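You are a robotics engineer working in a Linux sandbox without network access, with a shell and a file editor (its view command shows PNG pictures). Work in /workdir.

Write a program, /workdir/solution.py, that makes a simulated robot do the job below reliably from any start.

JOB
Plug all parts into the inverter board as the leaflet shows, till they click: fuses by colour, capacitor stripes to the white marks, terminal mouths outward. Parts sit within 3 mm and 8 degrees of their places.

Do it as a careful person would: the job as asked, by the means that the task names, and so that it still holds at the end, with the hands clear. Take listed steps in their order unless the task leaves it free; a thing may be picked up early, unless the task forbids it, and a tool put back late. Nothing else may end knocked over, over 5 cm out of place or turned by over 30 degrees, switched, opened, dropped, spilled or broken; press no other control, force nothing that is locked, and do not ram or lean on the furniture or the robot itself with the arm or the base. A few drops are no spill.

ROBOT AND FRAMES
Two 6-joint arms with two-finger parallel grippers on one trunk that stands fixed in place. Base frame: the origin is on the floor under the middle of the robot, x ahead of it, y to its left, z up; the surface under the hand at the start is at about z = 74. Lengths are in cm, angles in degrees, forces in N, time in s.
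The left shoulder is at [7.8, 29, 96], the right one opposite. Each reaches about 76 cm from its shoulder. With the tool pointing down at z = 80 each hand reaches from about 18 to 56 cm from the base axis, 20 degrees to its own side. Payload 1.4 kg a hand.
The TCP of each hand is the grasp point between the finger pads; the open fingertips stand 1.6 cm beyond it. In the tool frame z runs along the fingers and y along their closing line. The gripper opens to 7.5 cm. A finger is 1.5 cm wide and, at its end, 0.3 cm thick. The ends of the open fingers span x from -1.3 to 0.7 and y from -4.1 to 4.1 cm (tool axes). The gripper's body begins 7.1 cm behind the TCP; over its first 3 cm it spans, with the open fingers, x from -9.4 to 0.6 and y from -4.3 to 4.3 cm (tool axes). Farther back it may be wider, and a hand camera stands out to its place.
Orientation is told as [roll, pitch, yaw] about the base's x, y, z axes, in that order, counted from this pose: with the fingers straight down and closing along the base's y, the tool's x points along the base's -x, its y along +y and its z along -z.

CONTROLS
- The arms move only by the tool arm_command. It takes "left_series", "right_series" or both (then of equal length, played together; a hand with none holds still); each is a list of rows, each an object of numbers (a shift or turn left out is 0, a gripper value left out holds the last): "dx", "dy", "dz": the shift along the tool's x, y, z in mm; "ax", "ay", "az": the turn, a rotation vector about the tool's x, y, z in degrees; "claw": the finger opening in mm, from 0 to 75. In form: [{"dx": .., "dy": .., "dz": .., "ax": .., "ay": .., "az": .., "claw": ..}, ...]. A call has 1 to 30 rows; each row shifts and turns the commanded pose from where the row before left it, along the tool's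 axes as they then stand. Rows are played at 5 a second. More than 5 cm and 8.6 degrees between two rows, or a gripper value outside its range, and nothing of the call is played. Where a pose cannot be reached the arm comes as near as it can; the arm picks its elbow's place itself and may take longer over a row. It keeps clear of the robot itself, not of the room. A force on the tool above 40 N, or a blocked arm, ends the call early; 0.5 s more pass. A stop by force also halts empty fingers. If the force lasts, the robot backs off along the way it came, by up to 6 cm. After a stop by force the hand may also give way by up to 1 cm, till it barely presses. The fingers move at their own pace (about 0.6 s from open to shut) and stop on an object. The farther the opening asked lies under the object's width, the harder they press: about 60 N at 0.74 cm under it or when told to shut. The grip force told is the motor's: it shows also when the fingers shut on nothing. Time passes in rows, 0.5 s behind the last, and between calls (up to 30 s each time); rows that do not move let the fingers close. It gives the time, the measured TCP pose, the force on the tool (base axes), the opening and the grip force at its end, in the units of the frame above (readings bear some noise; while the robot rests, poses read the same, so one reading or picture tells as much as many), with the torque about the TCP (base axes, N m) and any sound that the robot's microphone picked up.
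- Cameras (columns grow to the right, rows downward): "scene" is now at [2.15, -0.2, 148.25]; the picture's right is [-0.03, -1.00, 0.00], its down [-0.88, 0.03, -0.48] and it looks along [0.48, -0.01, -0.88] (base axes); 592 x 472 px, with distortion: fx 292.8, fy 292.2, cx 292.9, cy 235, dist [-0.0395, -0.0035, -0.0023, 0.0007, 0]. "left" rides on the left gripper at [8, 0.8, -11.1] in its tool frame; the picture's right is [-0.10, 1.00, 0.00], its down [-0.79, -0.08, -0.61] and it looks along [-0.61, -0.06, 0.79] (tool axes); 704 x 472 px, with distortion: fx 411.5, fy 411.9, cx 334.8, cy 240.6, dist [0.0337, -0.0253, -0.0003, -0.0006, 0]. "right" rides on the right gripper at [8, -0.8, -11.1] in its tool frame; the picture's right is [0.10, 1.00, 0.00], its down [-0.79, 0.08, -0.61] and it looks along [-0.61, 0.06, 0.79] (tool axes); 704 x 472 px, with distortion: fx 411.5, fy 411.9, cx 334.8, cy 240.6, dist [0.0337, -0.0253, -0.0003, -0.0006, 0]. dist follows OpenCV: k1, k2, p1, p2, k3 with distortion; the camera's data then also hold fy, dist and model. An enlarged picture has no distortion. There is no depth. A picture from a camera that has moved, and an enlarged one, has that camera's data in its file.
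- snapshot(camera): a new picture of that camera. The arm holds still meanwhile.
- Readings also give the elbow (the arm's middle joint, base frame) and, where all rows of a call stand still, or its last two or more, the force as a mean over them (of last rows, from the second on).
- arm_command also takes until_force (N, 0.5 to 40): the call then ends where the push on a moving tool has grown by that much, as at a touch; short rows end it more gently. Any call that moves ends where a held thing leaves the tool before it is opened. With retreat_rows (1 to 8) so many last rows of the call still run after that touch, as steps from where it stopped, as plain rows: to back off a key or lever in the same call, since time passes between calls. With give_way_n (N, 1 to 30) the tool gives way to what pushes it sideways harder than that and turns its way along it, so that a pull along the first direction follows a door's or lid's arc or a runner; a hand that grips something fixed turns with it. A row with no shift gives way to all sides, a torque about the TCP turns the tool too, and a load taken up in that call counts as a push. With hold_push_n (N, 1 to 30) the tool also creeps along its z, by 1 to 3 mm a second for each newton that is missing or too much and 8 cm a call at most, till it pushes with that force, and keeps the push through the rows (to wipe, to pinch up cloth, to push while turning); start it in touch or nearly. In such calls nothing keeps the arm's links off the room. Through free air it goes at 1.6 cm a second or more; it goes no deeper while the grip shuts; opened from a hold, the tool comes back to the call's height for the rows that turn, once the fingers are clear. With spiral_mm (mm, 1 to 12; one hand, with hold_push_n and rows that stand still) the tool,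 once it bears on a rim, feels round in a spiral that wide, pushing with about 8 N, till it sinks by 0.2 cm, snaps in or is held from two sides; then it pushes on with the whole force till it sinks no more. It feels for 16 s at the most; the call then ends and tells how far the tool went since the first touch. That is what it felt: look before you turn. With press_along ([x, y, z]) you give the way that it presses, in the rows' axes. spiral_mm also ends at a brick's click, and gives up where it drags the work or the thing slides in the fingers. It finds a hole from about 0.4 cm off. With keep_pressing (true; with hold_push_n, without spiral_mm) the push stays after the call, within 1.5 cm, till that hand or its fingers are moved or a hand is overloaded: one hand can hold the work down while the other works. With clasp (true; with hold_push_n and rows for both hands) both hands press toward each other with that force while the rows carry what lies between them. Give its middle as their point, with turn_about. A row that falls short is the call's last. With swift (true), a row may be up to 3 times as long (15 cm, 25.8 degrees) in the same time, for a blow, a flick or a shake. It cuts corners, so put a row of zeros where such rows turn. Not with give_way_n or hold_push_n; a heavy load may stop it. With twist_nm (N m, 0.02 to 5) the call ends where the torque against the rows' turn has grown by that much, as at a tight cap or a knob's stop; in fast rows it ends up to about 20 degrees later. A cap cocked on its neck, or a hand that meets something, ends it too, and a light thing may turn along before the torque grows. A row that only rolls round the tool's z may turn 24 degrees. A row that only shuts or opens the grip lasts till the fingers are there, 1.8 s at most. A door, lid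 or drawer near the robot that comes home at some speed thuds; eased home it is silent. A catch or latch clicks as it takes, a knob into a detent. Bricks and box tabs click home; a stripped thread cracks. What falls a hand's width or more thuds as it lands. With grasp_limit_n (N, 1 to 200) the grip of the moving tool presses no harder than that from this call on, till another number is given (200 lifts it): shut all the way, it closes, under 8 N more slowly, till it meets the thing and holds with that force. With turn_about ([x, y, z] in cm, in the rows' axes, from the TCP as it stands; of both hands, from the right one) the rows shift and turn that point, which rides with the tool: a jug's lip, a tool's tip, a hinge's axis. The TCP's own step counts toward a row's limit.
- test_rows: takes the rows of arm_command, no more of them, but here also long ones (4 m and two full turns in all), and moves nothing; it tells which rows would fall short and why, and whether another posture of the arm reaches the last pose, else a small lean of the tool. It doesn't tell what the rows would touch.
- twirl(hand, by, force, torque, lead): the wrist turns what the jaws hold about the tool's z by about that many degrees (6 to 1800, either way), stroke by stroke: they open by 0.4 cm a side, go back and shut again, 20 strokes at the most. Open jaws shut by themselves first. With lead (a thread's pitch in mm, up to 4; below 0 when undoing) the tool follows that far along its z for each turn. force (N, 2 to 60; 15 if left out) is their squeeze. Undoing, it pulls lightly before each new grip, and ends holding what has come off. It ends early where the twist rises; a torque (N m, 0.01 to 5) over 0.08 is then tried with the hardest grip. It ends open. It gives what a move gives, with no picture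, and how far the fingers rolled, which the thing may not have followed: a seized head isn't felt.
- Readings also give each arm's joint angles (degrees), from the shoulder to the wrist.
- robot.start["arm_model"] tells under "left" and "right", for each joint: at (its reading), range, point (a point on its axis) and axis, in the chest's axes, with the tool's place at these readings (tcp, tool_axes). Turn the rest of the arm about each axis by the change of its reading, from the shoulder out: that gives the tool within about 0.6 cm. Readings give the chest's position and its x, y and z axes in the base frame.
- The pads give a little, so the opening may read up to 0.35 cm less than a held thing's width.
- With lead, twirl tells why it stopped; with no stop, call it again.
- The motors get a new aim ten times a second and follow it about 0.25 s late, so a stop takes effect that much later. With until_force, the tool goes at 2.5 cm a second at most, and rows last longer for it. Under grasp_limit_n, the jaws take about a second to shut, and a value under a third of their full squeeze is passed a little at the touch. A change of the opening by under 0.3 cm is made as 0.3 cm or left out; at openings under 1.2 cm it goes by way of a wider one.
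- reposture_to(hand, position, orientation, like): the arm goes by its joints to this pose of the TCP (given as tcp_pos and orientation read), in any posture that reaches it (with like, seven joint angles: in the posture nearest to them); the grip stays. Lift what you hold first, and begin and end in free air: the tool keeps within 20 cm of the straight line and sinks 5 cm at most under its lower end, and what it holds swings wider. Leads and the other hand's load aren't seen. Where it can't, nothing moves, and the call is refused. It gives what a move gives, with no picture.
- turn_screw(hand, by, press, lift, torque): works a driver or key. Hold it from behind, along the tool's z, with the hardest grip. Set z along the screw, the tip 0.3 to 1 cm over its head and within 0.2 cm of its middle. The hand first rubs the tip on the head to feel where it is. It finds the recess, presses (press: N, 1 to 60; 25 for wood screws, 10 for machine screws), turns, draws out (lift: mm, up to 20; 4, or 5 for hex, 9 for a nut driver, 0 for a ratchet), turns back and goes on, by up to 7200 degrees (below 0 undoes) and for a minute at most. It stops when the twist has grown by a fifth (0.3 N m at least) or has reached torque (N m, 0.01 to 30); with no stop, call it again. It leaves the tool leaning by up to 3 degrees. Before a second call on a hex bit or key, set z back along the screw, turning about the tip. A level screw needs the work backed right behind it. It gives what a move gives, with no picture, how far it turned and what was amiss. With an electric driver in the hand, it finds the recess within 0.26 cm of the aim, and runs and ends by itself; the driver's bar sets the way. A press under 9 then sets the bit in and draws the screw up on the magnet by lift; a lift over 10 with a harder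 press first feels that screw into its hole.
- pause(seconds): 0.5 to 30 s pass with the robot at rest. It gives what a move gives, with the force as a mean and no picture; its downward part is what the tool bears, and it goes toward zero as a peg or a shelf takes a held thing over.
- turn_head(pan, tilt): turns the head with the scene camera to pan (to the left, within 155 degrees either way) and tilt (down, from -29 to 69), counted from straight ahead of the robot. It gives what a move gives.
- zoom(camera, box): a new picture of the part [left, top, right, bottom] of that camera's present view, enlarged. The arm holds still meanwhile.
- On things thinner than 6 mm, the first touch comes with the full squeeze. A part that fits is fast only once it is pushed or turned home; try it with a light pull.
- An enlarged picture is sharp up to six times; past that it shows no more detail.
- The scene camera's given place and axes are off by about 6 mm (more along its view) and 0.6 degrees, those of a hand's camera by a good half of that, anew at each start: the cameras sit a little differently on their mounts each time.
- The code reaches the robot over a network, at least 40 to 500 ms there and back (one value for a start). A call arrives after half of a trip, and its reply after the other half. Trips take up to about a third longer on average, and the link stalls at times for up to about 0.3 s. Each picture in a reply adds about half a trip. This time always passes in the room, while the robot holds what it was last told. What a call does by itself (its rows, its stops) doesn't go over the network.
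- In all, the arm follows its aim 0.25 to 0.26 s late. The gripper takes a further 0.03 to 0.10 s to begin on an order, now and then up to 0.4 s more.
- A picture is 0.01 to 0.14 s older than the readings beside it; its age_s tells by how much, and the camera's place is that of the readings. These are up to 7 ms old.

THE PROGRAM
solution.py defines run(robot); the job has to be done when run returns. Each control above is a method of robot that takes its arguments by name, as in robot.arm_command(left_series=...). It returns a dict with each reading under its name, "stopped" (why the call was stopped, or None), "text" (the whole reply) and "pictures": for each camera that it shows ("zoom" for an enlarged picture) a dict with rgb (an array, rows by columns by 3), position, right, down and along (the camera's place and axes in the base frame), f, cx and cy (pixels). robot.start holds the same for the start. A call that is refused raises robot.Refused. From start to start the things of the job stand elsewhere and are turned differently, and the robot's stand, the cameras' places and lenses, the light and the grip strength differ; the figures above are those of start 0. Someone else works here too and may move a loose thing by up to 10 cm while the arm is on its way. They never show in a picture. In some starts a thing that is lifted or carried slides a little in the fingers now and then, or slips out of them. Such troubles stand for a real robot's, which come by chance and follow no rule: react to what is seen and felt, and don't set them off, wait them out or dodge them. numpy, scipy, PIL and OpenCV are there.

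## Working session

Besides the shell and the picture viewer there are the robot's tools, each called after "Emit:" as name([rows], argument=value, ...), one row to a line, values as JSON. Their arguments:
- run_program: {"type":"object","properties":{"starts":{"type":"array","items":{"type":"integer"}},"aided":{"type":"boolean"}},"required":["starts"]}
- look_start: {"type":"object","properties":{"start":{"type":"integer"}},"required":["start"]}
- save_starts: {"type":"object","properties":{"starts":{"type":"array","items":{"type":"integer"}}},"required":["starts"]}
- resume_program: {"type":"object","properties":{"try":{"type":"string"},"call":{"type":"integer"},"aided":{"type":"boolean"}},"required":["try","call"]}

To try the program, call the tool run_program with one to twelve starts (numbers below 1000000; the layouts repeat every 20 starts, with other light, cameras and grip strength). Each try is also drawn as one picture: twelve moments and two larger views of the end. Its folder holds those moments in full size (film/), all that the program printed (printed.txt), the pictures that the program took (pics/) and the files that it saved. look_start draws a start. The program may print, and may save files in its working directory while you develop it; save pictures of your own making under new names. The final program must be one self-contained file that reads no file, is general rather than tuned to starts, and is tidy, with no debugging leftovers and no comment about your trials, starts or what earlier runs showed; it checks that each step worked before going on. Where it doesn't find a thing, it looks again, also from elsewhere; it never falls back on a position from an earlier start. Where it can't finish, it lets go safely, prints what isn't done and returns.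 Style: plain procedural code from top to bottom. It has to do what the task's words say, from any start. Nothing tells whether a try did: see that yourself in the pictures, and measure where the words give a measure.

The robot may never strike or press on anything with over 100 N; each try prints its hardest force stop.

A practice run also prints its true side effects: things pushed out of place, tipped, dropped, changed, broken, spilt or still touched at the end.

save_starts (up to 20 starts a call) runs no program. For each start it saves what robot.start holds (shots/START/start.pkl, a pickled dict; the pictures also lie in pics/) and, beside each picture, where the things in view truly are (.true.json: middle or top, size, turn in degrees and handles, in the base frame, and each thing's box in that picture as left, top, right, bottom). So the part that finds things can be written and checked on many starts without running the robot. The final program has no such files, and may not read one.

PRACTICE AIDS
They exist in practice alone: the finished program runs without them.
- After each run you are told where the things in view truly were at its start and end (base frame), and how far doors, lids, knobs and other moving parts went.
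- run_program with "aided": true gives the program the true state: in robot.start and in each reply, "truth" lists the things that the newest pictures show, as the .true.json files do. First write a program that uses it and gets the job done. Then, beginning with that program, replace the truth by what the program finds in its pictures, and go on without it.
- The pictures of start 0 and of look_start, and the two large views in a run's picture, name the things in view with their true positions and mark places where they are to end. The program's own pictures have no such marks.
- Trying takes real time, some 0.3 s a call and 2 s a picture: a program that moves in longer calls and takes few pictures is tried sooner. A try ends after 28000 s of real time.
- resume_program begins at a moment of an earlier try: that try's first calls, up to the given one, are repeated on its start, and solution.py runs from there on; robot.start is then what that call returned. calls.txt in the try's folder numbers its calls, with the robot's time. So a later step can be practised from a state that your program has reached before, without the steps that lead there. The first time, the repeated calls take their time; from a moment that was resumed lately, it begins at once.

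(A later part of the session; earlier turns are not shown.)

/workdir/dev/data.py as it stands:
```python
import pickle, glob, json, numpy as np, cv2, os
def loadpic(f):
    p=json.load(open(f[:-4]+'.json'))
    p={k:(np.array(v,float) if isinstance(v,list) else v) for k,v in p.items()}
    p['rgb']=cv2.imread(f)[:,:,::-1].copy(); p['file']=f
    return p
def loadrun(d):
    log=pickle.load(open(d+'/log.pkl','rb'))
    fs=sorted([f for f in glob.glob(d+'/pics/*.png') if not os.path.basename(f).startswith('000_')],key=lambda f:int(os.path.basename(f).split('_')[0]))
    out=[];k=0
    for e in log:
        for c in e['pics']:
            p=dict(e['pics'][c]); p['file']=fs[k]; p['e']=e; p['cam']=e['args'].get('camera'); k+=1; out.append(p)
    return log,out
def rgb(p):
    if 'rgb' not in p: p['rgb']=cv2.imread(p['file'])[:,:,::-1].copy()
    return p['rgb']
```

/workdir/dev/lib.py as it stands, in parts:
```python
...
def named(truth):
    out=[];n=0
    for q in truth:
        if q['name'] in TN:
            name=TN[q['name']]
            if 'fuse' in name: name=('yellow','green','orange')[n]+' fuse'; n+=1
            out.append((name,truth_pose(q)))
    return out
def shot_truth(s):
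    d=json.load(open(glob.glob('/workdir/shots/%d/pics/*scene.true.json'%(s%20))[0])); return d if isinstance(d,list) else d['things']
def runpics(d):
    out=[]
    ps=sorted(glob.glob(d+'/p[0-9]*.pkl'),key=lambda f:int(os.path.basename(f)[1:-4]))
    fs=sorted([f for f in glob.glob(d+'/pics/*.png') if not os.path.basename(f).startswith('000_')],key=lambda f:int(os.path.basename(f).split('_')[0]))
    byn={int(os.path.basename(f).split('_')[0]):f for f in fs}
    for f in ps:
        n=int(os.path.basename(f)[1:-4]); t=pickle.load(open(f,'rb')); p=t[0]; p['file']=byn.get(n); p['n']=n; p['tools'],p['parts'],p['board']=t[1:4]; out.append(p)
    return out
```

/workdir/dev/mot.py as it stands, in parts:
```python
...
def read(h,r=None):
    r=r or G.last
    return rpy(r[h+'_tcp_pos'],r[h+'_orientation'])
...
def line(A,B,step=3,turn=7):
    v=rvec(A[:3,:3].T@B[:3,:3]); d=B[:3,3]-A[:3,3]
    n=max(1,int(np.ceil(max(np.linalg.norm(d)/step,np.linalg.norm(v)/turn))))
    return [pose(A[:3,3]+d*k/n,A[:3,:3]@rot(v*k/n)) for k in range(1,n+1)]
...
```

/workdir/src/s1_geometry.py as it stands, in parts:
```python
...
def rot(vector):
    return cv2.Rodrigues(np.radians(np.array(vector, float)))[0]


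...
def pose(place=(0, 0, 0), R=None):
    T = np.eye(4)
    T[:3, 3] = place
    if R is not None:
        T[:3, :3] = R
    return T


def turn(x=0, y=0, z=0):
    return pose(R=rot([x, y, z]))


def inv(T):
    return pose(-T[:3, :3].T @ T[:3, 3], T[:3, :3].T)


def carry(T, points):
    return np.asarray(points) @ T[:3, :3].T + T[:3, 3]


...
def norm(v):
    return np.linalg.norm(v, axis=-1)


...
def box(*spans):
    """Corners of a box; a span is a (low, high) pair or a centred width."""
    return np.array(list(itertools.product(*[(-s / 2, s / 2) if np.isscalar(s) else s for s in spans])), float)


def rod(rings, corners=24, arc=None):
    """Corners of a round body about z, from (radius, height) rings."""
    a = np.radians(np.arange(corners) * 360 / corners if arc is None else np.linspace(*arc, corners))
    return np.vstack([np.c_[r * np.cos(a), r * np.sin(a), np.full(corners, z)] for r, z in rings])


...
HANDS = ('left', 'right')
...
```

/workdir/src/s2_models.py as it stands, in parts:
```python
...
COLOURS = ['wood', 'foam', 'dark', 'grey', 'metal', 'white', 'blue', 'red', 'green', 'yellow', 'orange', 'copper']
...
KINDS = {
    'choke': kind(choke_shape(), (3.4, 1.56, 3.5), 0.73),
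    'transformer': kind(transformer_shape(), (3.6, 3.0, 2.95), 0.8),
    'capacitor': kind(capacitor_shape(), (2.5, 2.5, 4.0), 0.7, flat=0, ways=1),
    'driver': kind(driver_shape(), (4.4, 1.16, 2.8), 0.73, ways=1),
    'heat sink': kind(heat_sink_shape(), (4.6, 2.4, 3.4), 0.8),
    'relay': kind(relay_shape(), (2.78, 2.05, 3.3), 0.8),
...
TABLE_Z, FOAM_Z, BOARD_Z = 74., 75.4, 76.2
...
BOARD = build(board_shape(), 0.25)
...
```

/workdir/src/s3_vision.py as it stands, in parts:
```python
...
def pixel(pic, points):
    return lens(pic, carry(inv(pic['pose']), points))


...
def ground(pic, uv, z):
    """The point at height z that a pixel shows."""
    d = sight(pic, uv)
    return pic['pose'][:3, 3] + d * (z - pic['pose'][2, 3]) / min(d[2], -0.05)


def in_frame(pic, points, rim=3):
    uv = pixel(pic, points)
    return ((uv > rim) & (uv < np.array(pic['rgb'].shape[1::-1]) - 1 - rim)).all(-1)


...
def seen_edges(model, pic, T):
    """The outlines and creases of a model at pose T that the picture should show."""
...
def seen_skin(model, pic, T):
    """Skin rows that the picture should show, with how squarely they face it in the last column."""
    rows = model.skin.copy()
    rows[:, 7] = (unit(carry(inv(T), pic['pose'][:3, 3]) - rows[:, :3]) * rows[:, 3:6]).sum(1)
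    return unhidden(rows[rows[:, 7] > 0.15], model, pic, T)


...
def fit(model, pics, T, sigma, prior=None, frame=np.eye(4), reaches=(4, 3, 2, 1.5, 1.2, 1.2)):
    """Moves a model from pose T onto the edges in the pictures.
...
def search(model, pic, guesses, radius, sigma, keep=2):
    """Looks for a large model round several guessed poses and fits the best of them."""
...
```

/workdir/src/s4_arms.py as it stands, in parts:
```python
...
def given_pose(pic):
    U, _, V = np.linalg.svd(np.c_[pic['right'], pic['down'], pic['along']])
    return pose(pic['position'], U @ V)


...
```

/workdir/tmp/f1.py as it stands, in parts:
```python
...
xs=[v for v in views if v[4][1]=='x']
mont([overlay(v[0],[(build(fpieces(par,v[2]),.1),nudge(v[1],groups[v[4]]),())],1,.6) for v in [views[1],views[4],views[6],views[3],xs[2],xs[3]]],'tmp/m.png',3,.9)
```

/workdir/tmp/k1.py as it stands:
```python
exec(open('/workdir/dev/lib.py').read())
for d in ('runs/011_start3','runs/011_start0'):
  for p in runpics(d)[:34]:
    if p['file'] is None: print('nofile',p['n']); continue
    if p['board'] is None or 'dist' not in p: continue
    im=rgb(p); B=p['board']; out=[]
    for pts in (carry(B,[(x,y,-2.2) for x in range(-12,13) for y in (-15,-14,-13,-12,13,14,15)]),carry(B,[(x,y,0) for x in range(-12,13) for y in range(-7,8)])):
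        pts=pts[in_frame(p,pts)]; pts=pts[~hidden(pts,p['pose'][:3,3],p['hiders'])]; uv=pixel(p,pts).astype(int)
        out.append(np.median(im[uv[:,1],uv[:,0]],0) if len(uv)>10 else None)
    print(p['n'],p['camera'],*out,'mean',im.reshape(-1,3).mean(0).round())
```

```bash
cd /workdir && python3 - <<'E'
s=open('dev/lib.py').read()
s=s.replace("    for f in ps:\n","    for f,g in zip(ps,fs):\n").replace("p['file']=byn.get(n)","p['file']=g")
open('dev/lib.py','w').write(s)
E
python3 tmp/k1.py | head -36
```

```text
8 scene [206. 174. 129.] [ 79. 146.  99.] mean [146. 147. 148.]
11 left [187.  166.  135.5] [164. 164. 145.] mean [146. 147. 148.]
13 left [ 89. 136.  97.] [ 69.  130.   89.5] mean [132. 133. 116.]
15 left [187. 162. 129.] [100.  151.  112.5] mean [136. 130. 112.]
17 left [132. 162. 129.] [110.  148.5 120. ] mean [144. 136. 121.]
19 left [ 77.  113.5  98. ] [ 72. 118.  87.] mean [124. 123. 113.]
21 left [187. 160. 121.] [ 67. 117.  83.] mean [135. 129. 113.]
23 left [186.  170.  129.5] [103.5 150.  115. ] mean [143. 142. 120.]
26 right [178.  150.5 111. ] [ 69.5 133.   92. ] mean [120. 116. 101.]
28 right [167. 162. 126.] [ 97. 146. 111.] mean [122. 119. 102.]
30 right [ 87. 123.  96.] [ 89. 140. 104.] mean [132. 135. 117.]
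32 right [163.5 146.5 114. ] [ 96.  131.5 104. ] mean [121. 118. 100.]
34 right [126. 141. 105.] [102.5 157.  107. ] mean [124. 119. 102.]
36 right [128. 121.  96.] [57.  92.5 69. ] mean [110. 108.  97.]
38 right [153. 138. 100.] [ 88.  116.5  85. ] mean [113. 117.  99.]
46 left [230. 154. 176.] [226. 152. 171.] mean [184. 132. 140.]
50 left [53. 78. 65.] [ 80.5 135.  101. ] mean [ 88. 104.  87.]
53 left [57. 83. 69.] [ 77. 127.  95.] mean [ 91. 106.  90.]
56 left [58. 85. 69.] [ 80. 130.  98.] mean [ 93. 109.  92.]
69 left [186.5 153.  135.5] [237. 159. 179.] mean [178. 130. 141.]
73 left [ 68. 100.  83.] [ 86. 135. 108.] mean [102. 116. 103.]
86 right [202.  132.5 154.5] [143.   93.5 111. ] mean [162. 112. 123.]
8 scene [184. 169. 132.] [ 67. 142. 102.] mean [140. 154. 161.]
11 left [170.  176.  206.5] [176. 179. 150.] mean [140. 154. 161.]
13 left [62. 63. 62.] [ 63. 121.  83.] mean [116. 114. 101.]
15 left [149. 128.  97.] [ 75. 137.  98.] mean [125. 129. 111.]
17 left [156.5 136.5 106.5] [ 87. 136. 103.] mean [120. 119. 108.]
19 left [63. 66. 67.] [ 87.  135.5  99.5] mean [112. 115.  95.]
21 left [67. 99. 81.] [59. 95. 71.] mean [124. 123. 114.]
23 left [184. 161. 124.] [ 57. 107.  75.] mean [119. 115. 101.]
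26 right [184. 163. 127.] [ 80. 130.  97.] mean [120. 124. 104.]
28 right [111. 136.  94.] [ 60. 104.  79.] mean [116. 118.  99.]
30 right [135.  118.5  90.5] [ 76. 116.  90.] mean [131. 128. 112.]
32 right [ 70.  115.   88.5] [ 65. 120.  84.] mean [119. 114. 104.]
34 right [164. 146. 107.] [ 63. 120.  87.] mean [120. 121. 103.]
36 right [160.5 141.  104.5] [ 57.5 101.   73. ] mean [124. 125. 105.]
```

```bash
cd /workdir && python3 - <<'E'
s=open('dev/lib.py').read()
s=s.replace("    byn={","    if len(fs)==len(ps)+1: del fs[3]\n    byn={")
open('dev/lib.py','w').write(s)
E
python3 tmp/k1.py | head -17
cat > tmp/k2.py <<'E'
exec(open('/workdir/dev/lib.py').read())
out={}
for s in (0,3,4,6,7,8,9,11,13,14):
    log,P=loadrun('runs/005_start%d'%s); tiles=P[1:5]; truth=shot_truth(s)
    for p in P[:5]: rgb(p); p['pose']=given_pose(p); p['hiders']=[]; p['camera']='scene'
    best=(0,0,0)
    for p in tiles:
        r,g,b=np.moveaxis(p['rgb'].astype(float),-1,0); m=(g>1.35*r)&(g>1.1*b)
        if m.sum()<6000: continue
    W=P[0]; r,g,b=np.moveaxis(W['rgb'].astype(float),-1,0); green=cv2.morphologyEx(((g>1.35*r)&(g>1.1*b)).astype(np.uint8),cv2.MORPH_CLOSE,np.ones((5,5)))
    _,_,st,mid=cv2.connectedComponentsWithStats(green); c=ground(W,mid[1+st[1:,4].argmax()],BOARD_Z)
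    p=max(tiles,key=lambda p:in_frame(p,c+box(16,27,(0,))).sum()+in_frame(p,c[None])[0]*2)
    T,_,q=search(BOARD,p,[pose(c,rot([0,0,y])) for y in (-93,-90,-87)],40,[2,2,2,1,1,4]); T,_,q=fit(BOARD,tiles,T,[2,2,2,1,1,4])
    B=pose([T[0,3],T[1,3],BOARD_Z],rot([0,0,np.degrees(np.arctan2(T[1,0],T[0,0]))])); F=B@inv(T)
    for p in P[:5]: p['pose']=F@p['pose']
    tb=pose([np.round((B[0,3]-2.5)/5)*5+2.5,np.round((B[1,3]-.5)/5)*5+.5,BOARD_Z],rot([0,0,-90])); G=B@inv(tb)
    parts=[]
    for name,T in named(truth):
        T=G@T; ps=[p for p in tiles if in_frame(p,T[None,:3,3],25)[0]]
        if not ps: print(s,name,'not in tiles'); continue
        T2,_,qq=fit(KINDS[name].model,ps[:1],T,[.3,.3,.3,2,2,2],reaches=(4,3,2,2,1.5,1.2)); parts.append((name,T,T2,qq))
    print(s,'%.2f'%q,B[:2,3],'dev',np.array([norm((T2-T)[:3,3]) for _,T,T2,_ in parts]).round(1),np.array([x[3] for x in parts]).round(1))
    out[s]=dict(board=B,G=G,whole={k:v for k,v in P[0].items() if k not in('log','e') and type(k)==str},tiles=[{k:v for k,v in p.items() if k not in('log','e') and type(k)==str} for p in tiles],parts=parts,truth=truth)
pickle.dump(out,open('tmp/surv.pkl','wb'))
E
python3 tmp/k2.py
```

```text
8 scene [206. 174. 129.] [ 79. 146.  99.] mean [146. 147. 148.]
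11 left [203. 170. 123.] [ 68. 134.  91.] mean [132. 133. 116.]
13 left [206. 175. 133.] [ 74.5 141.   97. ] mean [136. 130. 112.]
15 left [210. 179. 142.] [101. 157. 118.] mean [144. 136. 121.]
17 left [206. 172. 124.] [ 70.  136.   91.5] mean [124. 123. 113.]
19 left [187.5 158.  115.5] [ 61. 126.  85.] mean [135. 129. 113.]
21 left [220. 188. 146.] [113. 162. 127.] mean [143. 142. 120.]
23 left [198.5 166.  120.5] [ 67. 129.  88.] mean [120. 116. 101.]
26 right [206. 174. 132.] [ 78.  140.  100.5] mean [122. 119. 102.]
28 right [157. 158. 128.] [ 89. 144. 108.] mean [132. 135. 117.]
30 right [189. 161. 124.] [ 98. 136. 110.] mean [121. 118. 100.]
32 right [188.5 160.  118.5] [ 70. 135.  92.] mean [124. 119. 102.]
34 right [170. 141. 102.] [ 54.  108.   72.5] mean [110. 108.  97.]
36 right [148. 124.  90.] [ 69.5 122.   87. ] mean [113. 117.  99.]
38 right [165. 140. 101.] [ 56.  109.5  74. ] mean [110. 112.  95.]
46 left [175. 146. 106.] [ 97. 146. 111.] mean [123. 125. 104.]
50 left [191. 159. 116.] [ 92. 148. 110.] mean [125. 133. 109.]
0 0.71 [42.9  -4.16] dev [0.  0.1 0.1 0.1 0.1 0.1 0.  0.1 0.  0.1 0.1 0.1 0.1 0.1] [0.6 0.6 0.6 0.6 0.6 0.6 0.6 0.6 0.6 0.6 0.5 0.6 0.6 0.6]
3 0.69 [43.3   0.95] dev [0.1 0.2 0.1 0.1 0.1 0.1 0.1 0.1 0.1 0.1 0.  0.1 0.1 0. ] [0.6 0.2 0.6 0.6 0.5 0.5 0.7 0.6 0.4 0.6 0.5 0.6 0.6 0.6]
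4 0.73 [38.37 -4.56] dev [0.1 0.1 0.1 0.  0.1 0.1 0.  0.  0.1 0.1 0.1 0.1 0.1 0.1] [0.7 0.6 0.6 0.6 0.7 0.6 0.7 0.6 0.5 0.5 0.7 0.7 0.7 0.6]
6 0.74 [ 46.57 -10.19] dev [0.1 0.1 0.1 0.1 0.  0.  0.1 0.  0.1 0.1 0.1 0.  0. ] [0.7 0.6 0.7 0.7 0.6 0.6 0.7 0.5 0.6 0.5 0.7 0.7 0.7]
7 0.74 [46.98 -3.68] dev [0.  0.1 0.1 0.1 0.1 0.  0.1 0.1 0.1 0.1 0.1 0.  0.1 0.1] [0.7 0.6 0.7 0.6 0.6 0.6 0.7 0.6 0.6 0.6 0.5 0.6 0.7 0.7]
8 0.72 [37.96 -3.  ] dev [0.1 0.1 0.2 0.1 0.1 0.  0.  0.  0.  0.1 0.1 0.1 0.  0.1] [0.7 0.6 0.3 0.6 0.6 0.6 0.6 0.6 0.6 0.5 0.5 0.6 0.7 0.7]
9 0.73 [42.24 -8.95] dev [0.1 0.1 0.2 0.1 0.  0.1 0.1 0.1 0.1 0.  0.1 0.1 0.1] [0.7 0.6 0.3 0.6 0.6 0.7 0.6 0.5 0.5 0.6 0.7 0.7 0.7]
11 0.75 [ 42.71 -10.21] dev [0.  0.1 0.1 0.  0.1 0.1 0.  0.1 0.  0.1 0.  0.1 0.1 0.1] [0.7 0.6 0.7 0.6 0.6 0.6 0.7 0.7 0.5 0.5 0.6 0.6 0.7 0.7]
13 0.71 [37.36  0.56] dev [0.1 0.1 0.1 0.1 0.1 0.1 0.  0.1 0.  0.  0.1 0.1 0.2 0.2] [0.6 0.6 0.6 0.5 0.5 0.2 0.6 0.6 0.5 0.5 0.3 0.6 0.4 0.4]
14 0.67 [48.46 -3.91] dev [0.1 0.5 0.1 0.1 0.1 0.1 0.1 0.1 0.1 0.1 0.  0.1 0.1 0.1] [0.7 0.3 0.6 0.5 0.7 0.5 0.7 0.7 0.4 0.5 0.5 0.6 0.6 0.6]
```

```bash
cd /workdir && cat > tmp/k3.py <<'E'
exec(open('/workdir/dev/lib.py').read())
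D=pickle.load(open('tmp/surv.pkl','rb')); X={}
def samp(p,pts):
    pts=pts[in_frame(p,pts)]; uv=np.rint(pixel(p,pts)).astype(int); return np.log(cv2.GaussianBlur(p['rgb'].astype(np.float32),(0,0),.7)[uv[:,1],uv[:,0]]+8.)
rng=np.random.default_rng(0)
for s,d in D.items():
    B=d['board']; ring=carry(B,[(x,y,-2.2) for x in np.arange(-14,14,.5) for y in (-15,-14,-13,-12,-11,13,14,15,16,17)])
    W=np.median(samp(d['whole'],ring),0); print(s,np.exp(W).round(),end='; ')
    for p in d['tiles']:
        X.setdefault('wood',[]).append(samp(p,carry(B,[(x,y,-2.2) for x in np.arange(-26,34,1.) for y in (15,16,17,18,19,20)]))-W)
        for q in d['truth']:
            if q['name']=='parts holder': X.setdefault('foam',[]).append(samp(p,carry(d['G']@pose(q['centre'],rot([0,0,q['yaw']])),rng.uniform(-1,1,(100,3))*[5.8,13,0]+[0,0,.7]))-W)
        X.setdefault('pcb',[]).append(samp(p,carry(B,rng.uniform(-1,1,(100,3))*[13,7.5,0]))-W)
        for name,_,T,q in d['parts']:
            if q<.45 or not in_frame(p,T[None,:3,3],25)[0]: continue
            m=KINDS[name].model; R=seen_skin(m,p,T); E=pixel(p,carry(T,seen_edges(m,p,T)[:,:3])); P=carry(T,R[:,:3])
            ok=norm(pixel(p,P)[:,None]-E).min(1)>(1.2 if name!='heat sink' else 0)
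            for c in set(R[:,6]): X.setdefault(name.split()[-1][:5]+':'+COLOURS[int(c)],[]).append(samp(p,P[ok&(R[:,6]==c)])-W) if (ok&(R[:,6]==c)).any() else 0
print()
ims=[]
for k,v in X.items():
    v=np.vstack(v); f=np.c_[v[:,0]-v[:,1],v[:,2]-v[:,1],v.max(1)]
    print('%-14s'%k,len(v),'med',np.median(f,0),'10%',np.percentile(f,10,0),'90%',np.percentile(f,90,0))
    im=np.full((200,200,3),255,np.uint8); cv2.line(im,(100,0),(100,200),(200,200,200)); cv2.line(im,(0,100),(200,100),(200,200,200))
    for x,c in list(zip(f,v))[::len(v)//500+1]: cv2.circle(im,(int(100+x[0]*60),int(100-x[1]*60)),1,np.clip(np.exp(c)*[200,170,130],0,255)[::-1].tolist(),-1)
    cv2.putText(im,k,(2,12),0,.45,(0,0,0)); ims.append(im)
while len(ims)%6: ims.append(ims[0]*0)
cv2.imwrite('tmp/m.png',np.vstack([np.hstack(ims[i:i+6]) for i in range(0,len(ims),6)]))
E
rm -f tmp/m.png; python3 tmp/k3.py
```

```text
0 [191. 176. 137.]; 3 [211. 179. 135.]; 4 [169. 148. 108.]; 6 [177. 141. 102.]; 7 [187. 157. 114.]; 8 [216. 177. 128.]; 9 [149. 135. 106.]; 11 [202. 174. 125.]; 13 [190. 150. 105.]; 14 [192. 154. 108.]; 
wood           6875 med [ 0.01 -0.01 -0.02] 10% [-0.01 -0.04 -0.24] 90% [0.03 0.1  0.15]
foam           2368 med [0.21 0.41 0.47] 10% [0.05 0.39 0.19] 90% [0.24 0.43 0.6 ]
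pcb            2607 med [-0.75 -0.05 -0.18] 10% [-0.85 -0.1  -0.5 ] 90% [-0.2   0.25  0.17]
capac:blue     4616 med [0.03 0.71 0.17] 10% [-0.56  0.53 -0.1 ] 90% [0.21 0.91 0.46]
capac:dark     641 med [-0.18  0.38 -0.25] 10% [-0.22  0.35 -0.56] 90% [-0.12  0.47 -0.14]
capac:white    332 med [-0.16  0.3   0.8 ] 10% [-0.2   0.25  0.64] 90% [-0.11  0.34  0.89]
choke:copper   849 med [ 0.13 -0.16 -0.35] 10% [ 0.01 -0.34 -0.83] 90% [ 0.39 -0.03  0.03]
choke:white    294 med [-0.08  0.14 -0.04] 10% [-0.16  0.09 -0.38] 90% [-0.03  0.27  0.75]
fuse:yellow    473 med [-0.05 -0.43  0.2 ] 10% [-0.18 -0.75  0.03] 90% [ 0.19 -0.19  0.43]
fuse:green     1104 med [-0.78 -0.17 -0.14] 10% [-1.12 -0.27 -0.45] 90% [-0.23 -0.01  0.19]
fuse:orange    533 med [ 0.29 -0.24  0.26] 10% [ 0.23 -0.5   0.08] 90% [0.54 0.08 0.42]
relay:grey     3659 med [-0.17  0.34  0.21] 10% [-0.19  0.25 -0.33] 90% [0.02 0.37 0.48]
drive:red      2120 med [ 0.5   0.29 -0.23] 10% [ 0.2   0.18 -0.8 ] 90% [0.6  0.35 0.01]
termi:green    1554 med [-0.5  -0.07 -0.39] 10% [-0.85 -0.16 -0.59] 90% [-0.22  0.07  0.11]
termi:dark     149 med [-0.39  0.2  -0.6 ] 10% [-0.64  0.04 -0.77] 90% [-0.01  0.38 -0.46]
termi:metal    20 med [-0.41  0.22 -0.15] 10% [-0.48  0.19 -0.38] 90% [-0.3   0.28 -0.08]
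sink:metal     5001 med [-0.09  0.3  -0.25] 10% [-0.21  0.07 -0.67] 90% [0.01 0.38 0.23]
trans:yellow   438 med [-0.03 -0.83  0.1 ] 10% [-0.07 -1.11 -0.13] 90% [ 0.14 -0.49  0.38]
trans:dark     1124 med [-0.07  0.24 -0.49] 10% [-0.2   0.09 -0.87] 90% [0.11 0.4  0.03]
relay:dark     422 med [-0.1   0.24 -0.9 ] 10% [-0.19 -0.04 -1.44] 90% [ 0.06  0.36 -0.51]
```

View /workdir/tmp/m.png

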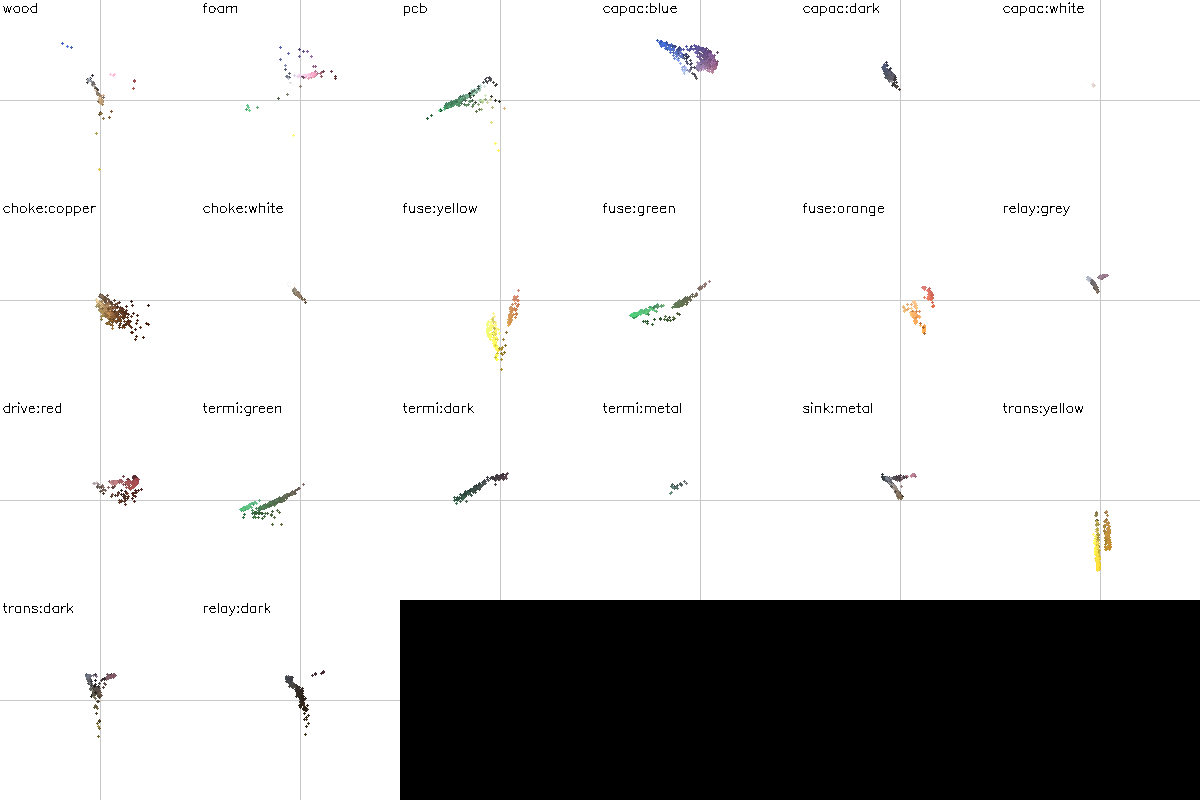

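```bash
cd /workdir && cat > tmp/k4.py <<'E'
exec(open('/workdir/dev/lib.py').read())
D=pickle.load(open('tmp/surv.pkl','rb')); X={}; WOOD=np.array([200,170,122.])
def samp(p,pts):
    pts=pts[in_frame(p,pts)]; uv=np.rint(pixel(p,pts)).astype(int); return cv2.GaussianBlur(p['rgb'].astype(np.float32),(0,0),.7)[uv[:,1],uv[:,0]]
rng=np.random.default_rng(0)
def part(p,name,T,g,tag,rim):
    m=KINDS[name].model; R=seen_skin(m,p,T); E=pixel(p,carry(T,seen_edges(m,p,T)[:,:3])); P=carry(T,R[:,:3])
    ok=(norm(pixel(p,P)[:,None]-E).min(1)>(rim if name!='heat sink' else 0))&(R[:,3:6]@T[2,:3]>.5)
    for c in set(R[ok,6]): X.setdefault(COLOURS[int(c)]+':'+name.split()[-1][:5]+tag,[]).append(samp(p,P[ok&(R[:,6]==c)])*g)
ringp=[(x,y,-2.2) for x in np.arange(-14,14,.5) for y in (-15,-14,-13,-12,-11,13,14,15,16,17)]
for s,d in D.items():
    B=d['board']; g=WOOD/np.median(samp(d['whole'],carry(B,ringp)),0)
    for p in d['tiles']:
        X.setdefault('wood',[]).append(samp(p,carry(B,[(x,y,-2.2) for x in np.arange(-26,34,1.) for y in (15,16,17,18,19,20)]))*g)
        for q in d['truth']:
            if q['name']=='parts holder': X.setdefault('foam',[]).append(samp(p,carry(d['G']@pose(q['centre'],rot([0,0,q['yaw']])),rng.uniform(-1,1,(100,3))*[5.8,13,0]+[0,0,.7]))*g)
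        for name,_,T,q in d['parts']:
            if q>.45 and in_frame(p,T[None,:3,3],25)[0]: part(p,name,T,g,'',1.5)
for s in (0,4):
    log,P=loadrun('runs/006_start%d'%s); B=D[s]['board']; g=WOOD/np.median(samp(D[s]['whole'],carry(B,ringp)),0)
    for p in P:
        if p['cam'] not in HANDS or 'dist' not in p: continue
        rgb(p); p['pose']=given_pose(p); p['hiders']=[]
        c=ground(p,np.array([335,240.]),74.5); name,T=min(named(D[s]['truth']),key=lambda t:norm(t[1][:2,3]-c[:2]))
        T,_,q=search(KINDS[name].model,p,[turn()@T],80,[1,1,1,5,5,5])
        if q>.4: part(p,name,T,g,'/H',2)
        X.setdefault('wood/H',[]).append(p['rgb'][20:200:9,20:-20:9].reshape(-1,3)*g)
for k in sorted(X):
    v=np.vstack(X[k]).astype(np.float32); f=cv2.cvtColor(v[None]/255,cv2.COLOR_RGB2HSV)[0]; f[:,0]=(f[:,0]+60)%360-60
    if len(v)>12: print('%-16s'%k,'%4d'%len(v),'H',np.percentile(f[:,0],[5,25,50,75,95]).round().astype(int),'S',np.percentile(f[:,1],[5,50,95]),'V',np.percentile(f[:,2],[5,50,95]))
E
python3 tmp/k4.py
```

```text
blue:capac       1030 H [220 222 222 224 229] S [0.23 0.64 0.71] V [0.58 0.76 1.03]
blue:capac/H      450 H [222 223 224 225 228] S [0.23 0.59 0.7 ] V [0.38 0.46 0.59]
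copper:choke      800 H [20 27 31 36 42] S [0.4  0.58 0.82] V [0.28 0.54 0.86]
copper:choke/H    184 H [17 22 25 31 42] S [0.5 0.7 0.9] V [0.17 0.4  0.66]
dark:capac        552 H [212 218 223 230 258] S [0.05 0.1  0.24] V [0.29 0.37 0.43]
dark:capac/H      114 H [-12 212 217 225 269] S [0.01 0.08 0.2 ] V [0.14 0.18 0.22]
dark:relay        194 H [ 30 114 212 230 264] S [0.01 0.05 0.13] V [0.2  0.26 0.31]
dark:relay/H       20 H [ 31  41 220 223 226] S [0.02 0.06 0.09] V [0.16 0.25 0.37]
dark:termi         84 H [-46 -12 149 158 247] S [0.06 0.2  0.38] V [0.22 0.28 0.33]
dark:termi/H       75 H [ 13 112 137 153 200] S [0.01 0.07 0.2 ] V [0.15 0.21 0.29]
dark:trans        426 H [ 41  74 214 220 229] S [0.03 0.11 0.3 ] V [0.24 0.45 0.55]
dark:trans/H      208 H [ -9 215 218 220 231] S [0.03 0.11 0.18] V [0.18 0.42 0.51]
foam             2347 H [-24 -17 -15 -13  91] S [0.16 0.32 0.35] V [0.59 1.   1.12]
green:fuse        541 H [133 136 137 138 139] S [0.49 0.63 0.66] V [0.58 0.76 0.84]
green:termi       152 H [137 138 139 140 141] S [0.49 0.55 0.59] V [0.61 0.78 0.84]
green:termi/H      85 H [131 134 135 135 136] S [0.48 0.55 0.59] V [0.41 0.6  0.71]
grey:relay       1894 H [202 209 213 216 221] S [0.05 0.07 0.09] V [0.6  0.76 0.81]
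grey:relay/H      663 H [ 24 213 220 243 268] S [0.01 0.03 0.12] V [0.34 0.68 0.81]
metal:sink        959 H [ 33  45 168 206 230] S [0.02 0.05 0.17] V [0.46 0.62 0.82]
metal:sink/H      268 H [ 27  41 205 211 217] S [0.01 0.04 0.26] V [0.28 0.66 0.96]
orange:fuse       356 H [23 26 28 29 31] S [0.54 0.65 0.77] V [0.94 1.08 1.23]
orange:fuse/H     108 H [19 21 22 23 24] S [0.46 0.79 0.82] V [0.52 0.83 0.93]
red:drive        1538 H [0 1 1 2 5] S [0.32 0.52 0.58] V [0.52 0.64 0.8 ]
red:drive/H       463 H [-2  1  2  3  4] S [0.4  0.52 0.57] V [0.4  0.51 0.84]
white:capac       282 H [ 27  69 145 208 256] S [0.   0.03 0.13] V [0.98 1.13 1.29]
white:capac/H      62 H [33 35 37 39 46] S [0.03 0.06 0.09] V [0.65 0.76 0.87]
white:choke        68 H [ 49  54  64  71 108] S [0.03 0.06 0.09] V [0.97 1.09 1.17]
white:choke/H      20 H [38 39 40 41 42] S [0.18 0.19 0.2 ] V [0.82 0.85 1.04]
wood             6875 H [34 36 37 37 49] S [0.09 0.41 0.44] V [0.5  0.75 0.92]
wood/H           96200 H [-14  19  33  42 214] S [0.06 0.37 0.48] V [0.26 0.67 1.09]
yellow:fuse       233 H [52 53 54 60 65] S [0.52 0.62 0.76] V [0.88 1.09 1.2 ]
yellow:fuse/H     147 H [42 42 46 47 48] S [0.38 0.58 0.82] V [0.65 0.79 0.93]
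yellow:trans      258 H [50 51 51 52 54] S [0.71 0.79 0.83] V [0.75 1.   1.09]
yellow:trans/H     18 H [47 47 47 49 49] S [0.68 0.69 0.8 ] V [0.83 0.96 1.03]
```

```bash
cd /workdir && cat > tmp/k5.py <<'E'
exec(open('/workdir/dev/lib.py').read())
D=pickle.load(open('tmp/surv.pkl','rb')); ims=[]
for s in (13,7):
    p=D[s]['whole']; p['pose']=given_pose(p); im=cv2.resize(p['rgb'][:,:,::-1],None,fx=2,fy=2,interpolation=cv2.INTER_CUBIC)
    for z,c in ((84,(0,0,255)),(89,(0,255,0))):
        for y in (30,-30):
            for u,v in pixel(p,rod([(4.5,z)],16)+[6,y,0])*2+.5: cv2.circle(im,(int(u),int(v)),1,c,-1)
        for x in (10,15,20):
            for u,v in pixel(p,np.array([(x,y,z) for y in range(-40,41,5)],float))*2+.5: cv2.circle(im,(int(u),int(v)),2,c,-1)
    ims.append(im[480:860,:])
cv2.imwrite('tmp/m.png',np.vstack(ims))
E
rm -f tmp/m.png; python3 tmp/k5.py; python3 - <<'E'
import json,glob
for s in (6,7,9,13,8,14):
    d=json.load(open(glob.glob('/workdir/shots/%d/pics/*scene.true.json'%s)[0])); d=d if isinstance(d,list) else d['things']
    print(s,[(q['name'][:8],q['centre'],q['yaw'],q['tilt']) for q in d if 3<q['tilt']<86 or q['tilt']>93])
names=set()
for f in glob.glob('/workdir/shots/*/pics/*.true.json'):
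    d=json.load(open(f)); d=d if isinstance(d,list) else d['things']
    for q in d:
        if q['name'] not in names: names.add(q['name']); print(q) if q['name'].split()[-1] in('leaflet','tray','tin','multimeter','cloth','board') else 0
print(names)
E
```

```text
6 [('changeov', [36.9, -23.7, 75.4], -43.0, 99), ('driver m', [37.0, -5.5, 74.9], -111.0, 101)]
7 [('driver m', [57.6, -14.3, 74.9], 81.0, 101)]
9 [('driver m', [32.2, -4.5, 74.9], -105.0, 101)]
13 [('terminal', [28.0, -8.8, 75.2], 180.0, 109)]
8 []
14 []
{'name': 'multimeter', 'centre': [28.5, 46.5, 75.1], 'size': [5.2, 8.6, 2.2], 'yaw': -90.0, 'tilt': 0, 'foot_top_z': [74.0, 76.2], 'box': [122, 219, 148, 249]}
{'name': 'fuse tin', 'centre': [39.0, 45.5, 75.0], 'size': [3.7, 5.7, 2.1], 'yaw': -90.0, 'tilt': 0, 'foot_top_z': [74.0, 76.1], 'box': [138, 193, 156, 212]}
{'name': 'tray', 'centre': [34.5, 34.0, 75.1], 'size': [12.0, 20.0, 2.2], 'yaw': -90.0, 'tilt': 0, 'foot_top_z': [74.0, 76.2], 'box': [153, 185, 206, 250]}
{'tray', 'terminal plug', 'multimeter', 'smoothing capacitor', 'fuse tin', 'blade fuse', 'driver module', 'parts holder', 'drive transformer', 'heat sink', 'changeover relay', 'ring choke'}
```

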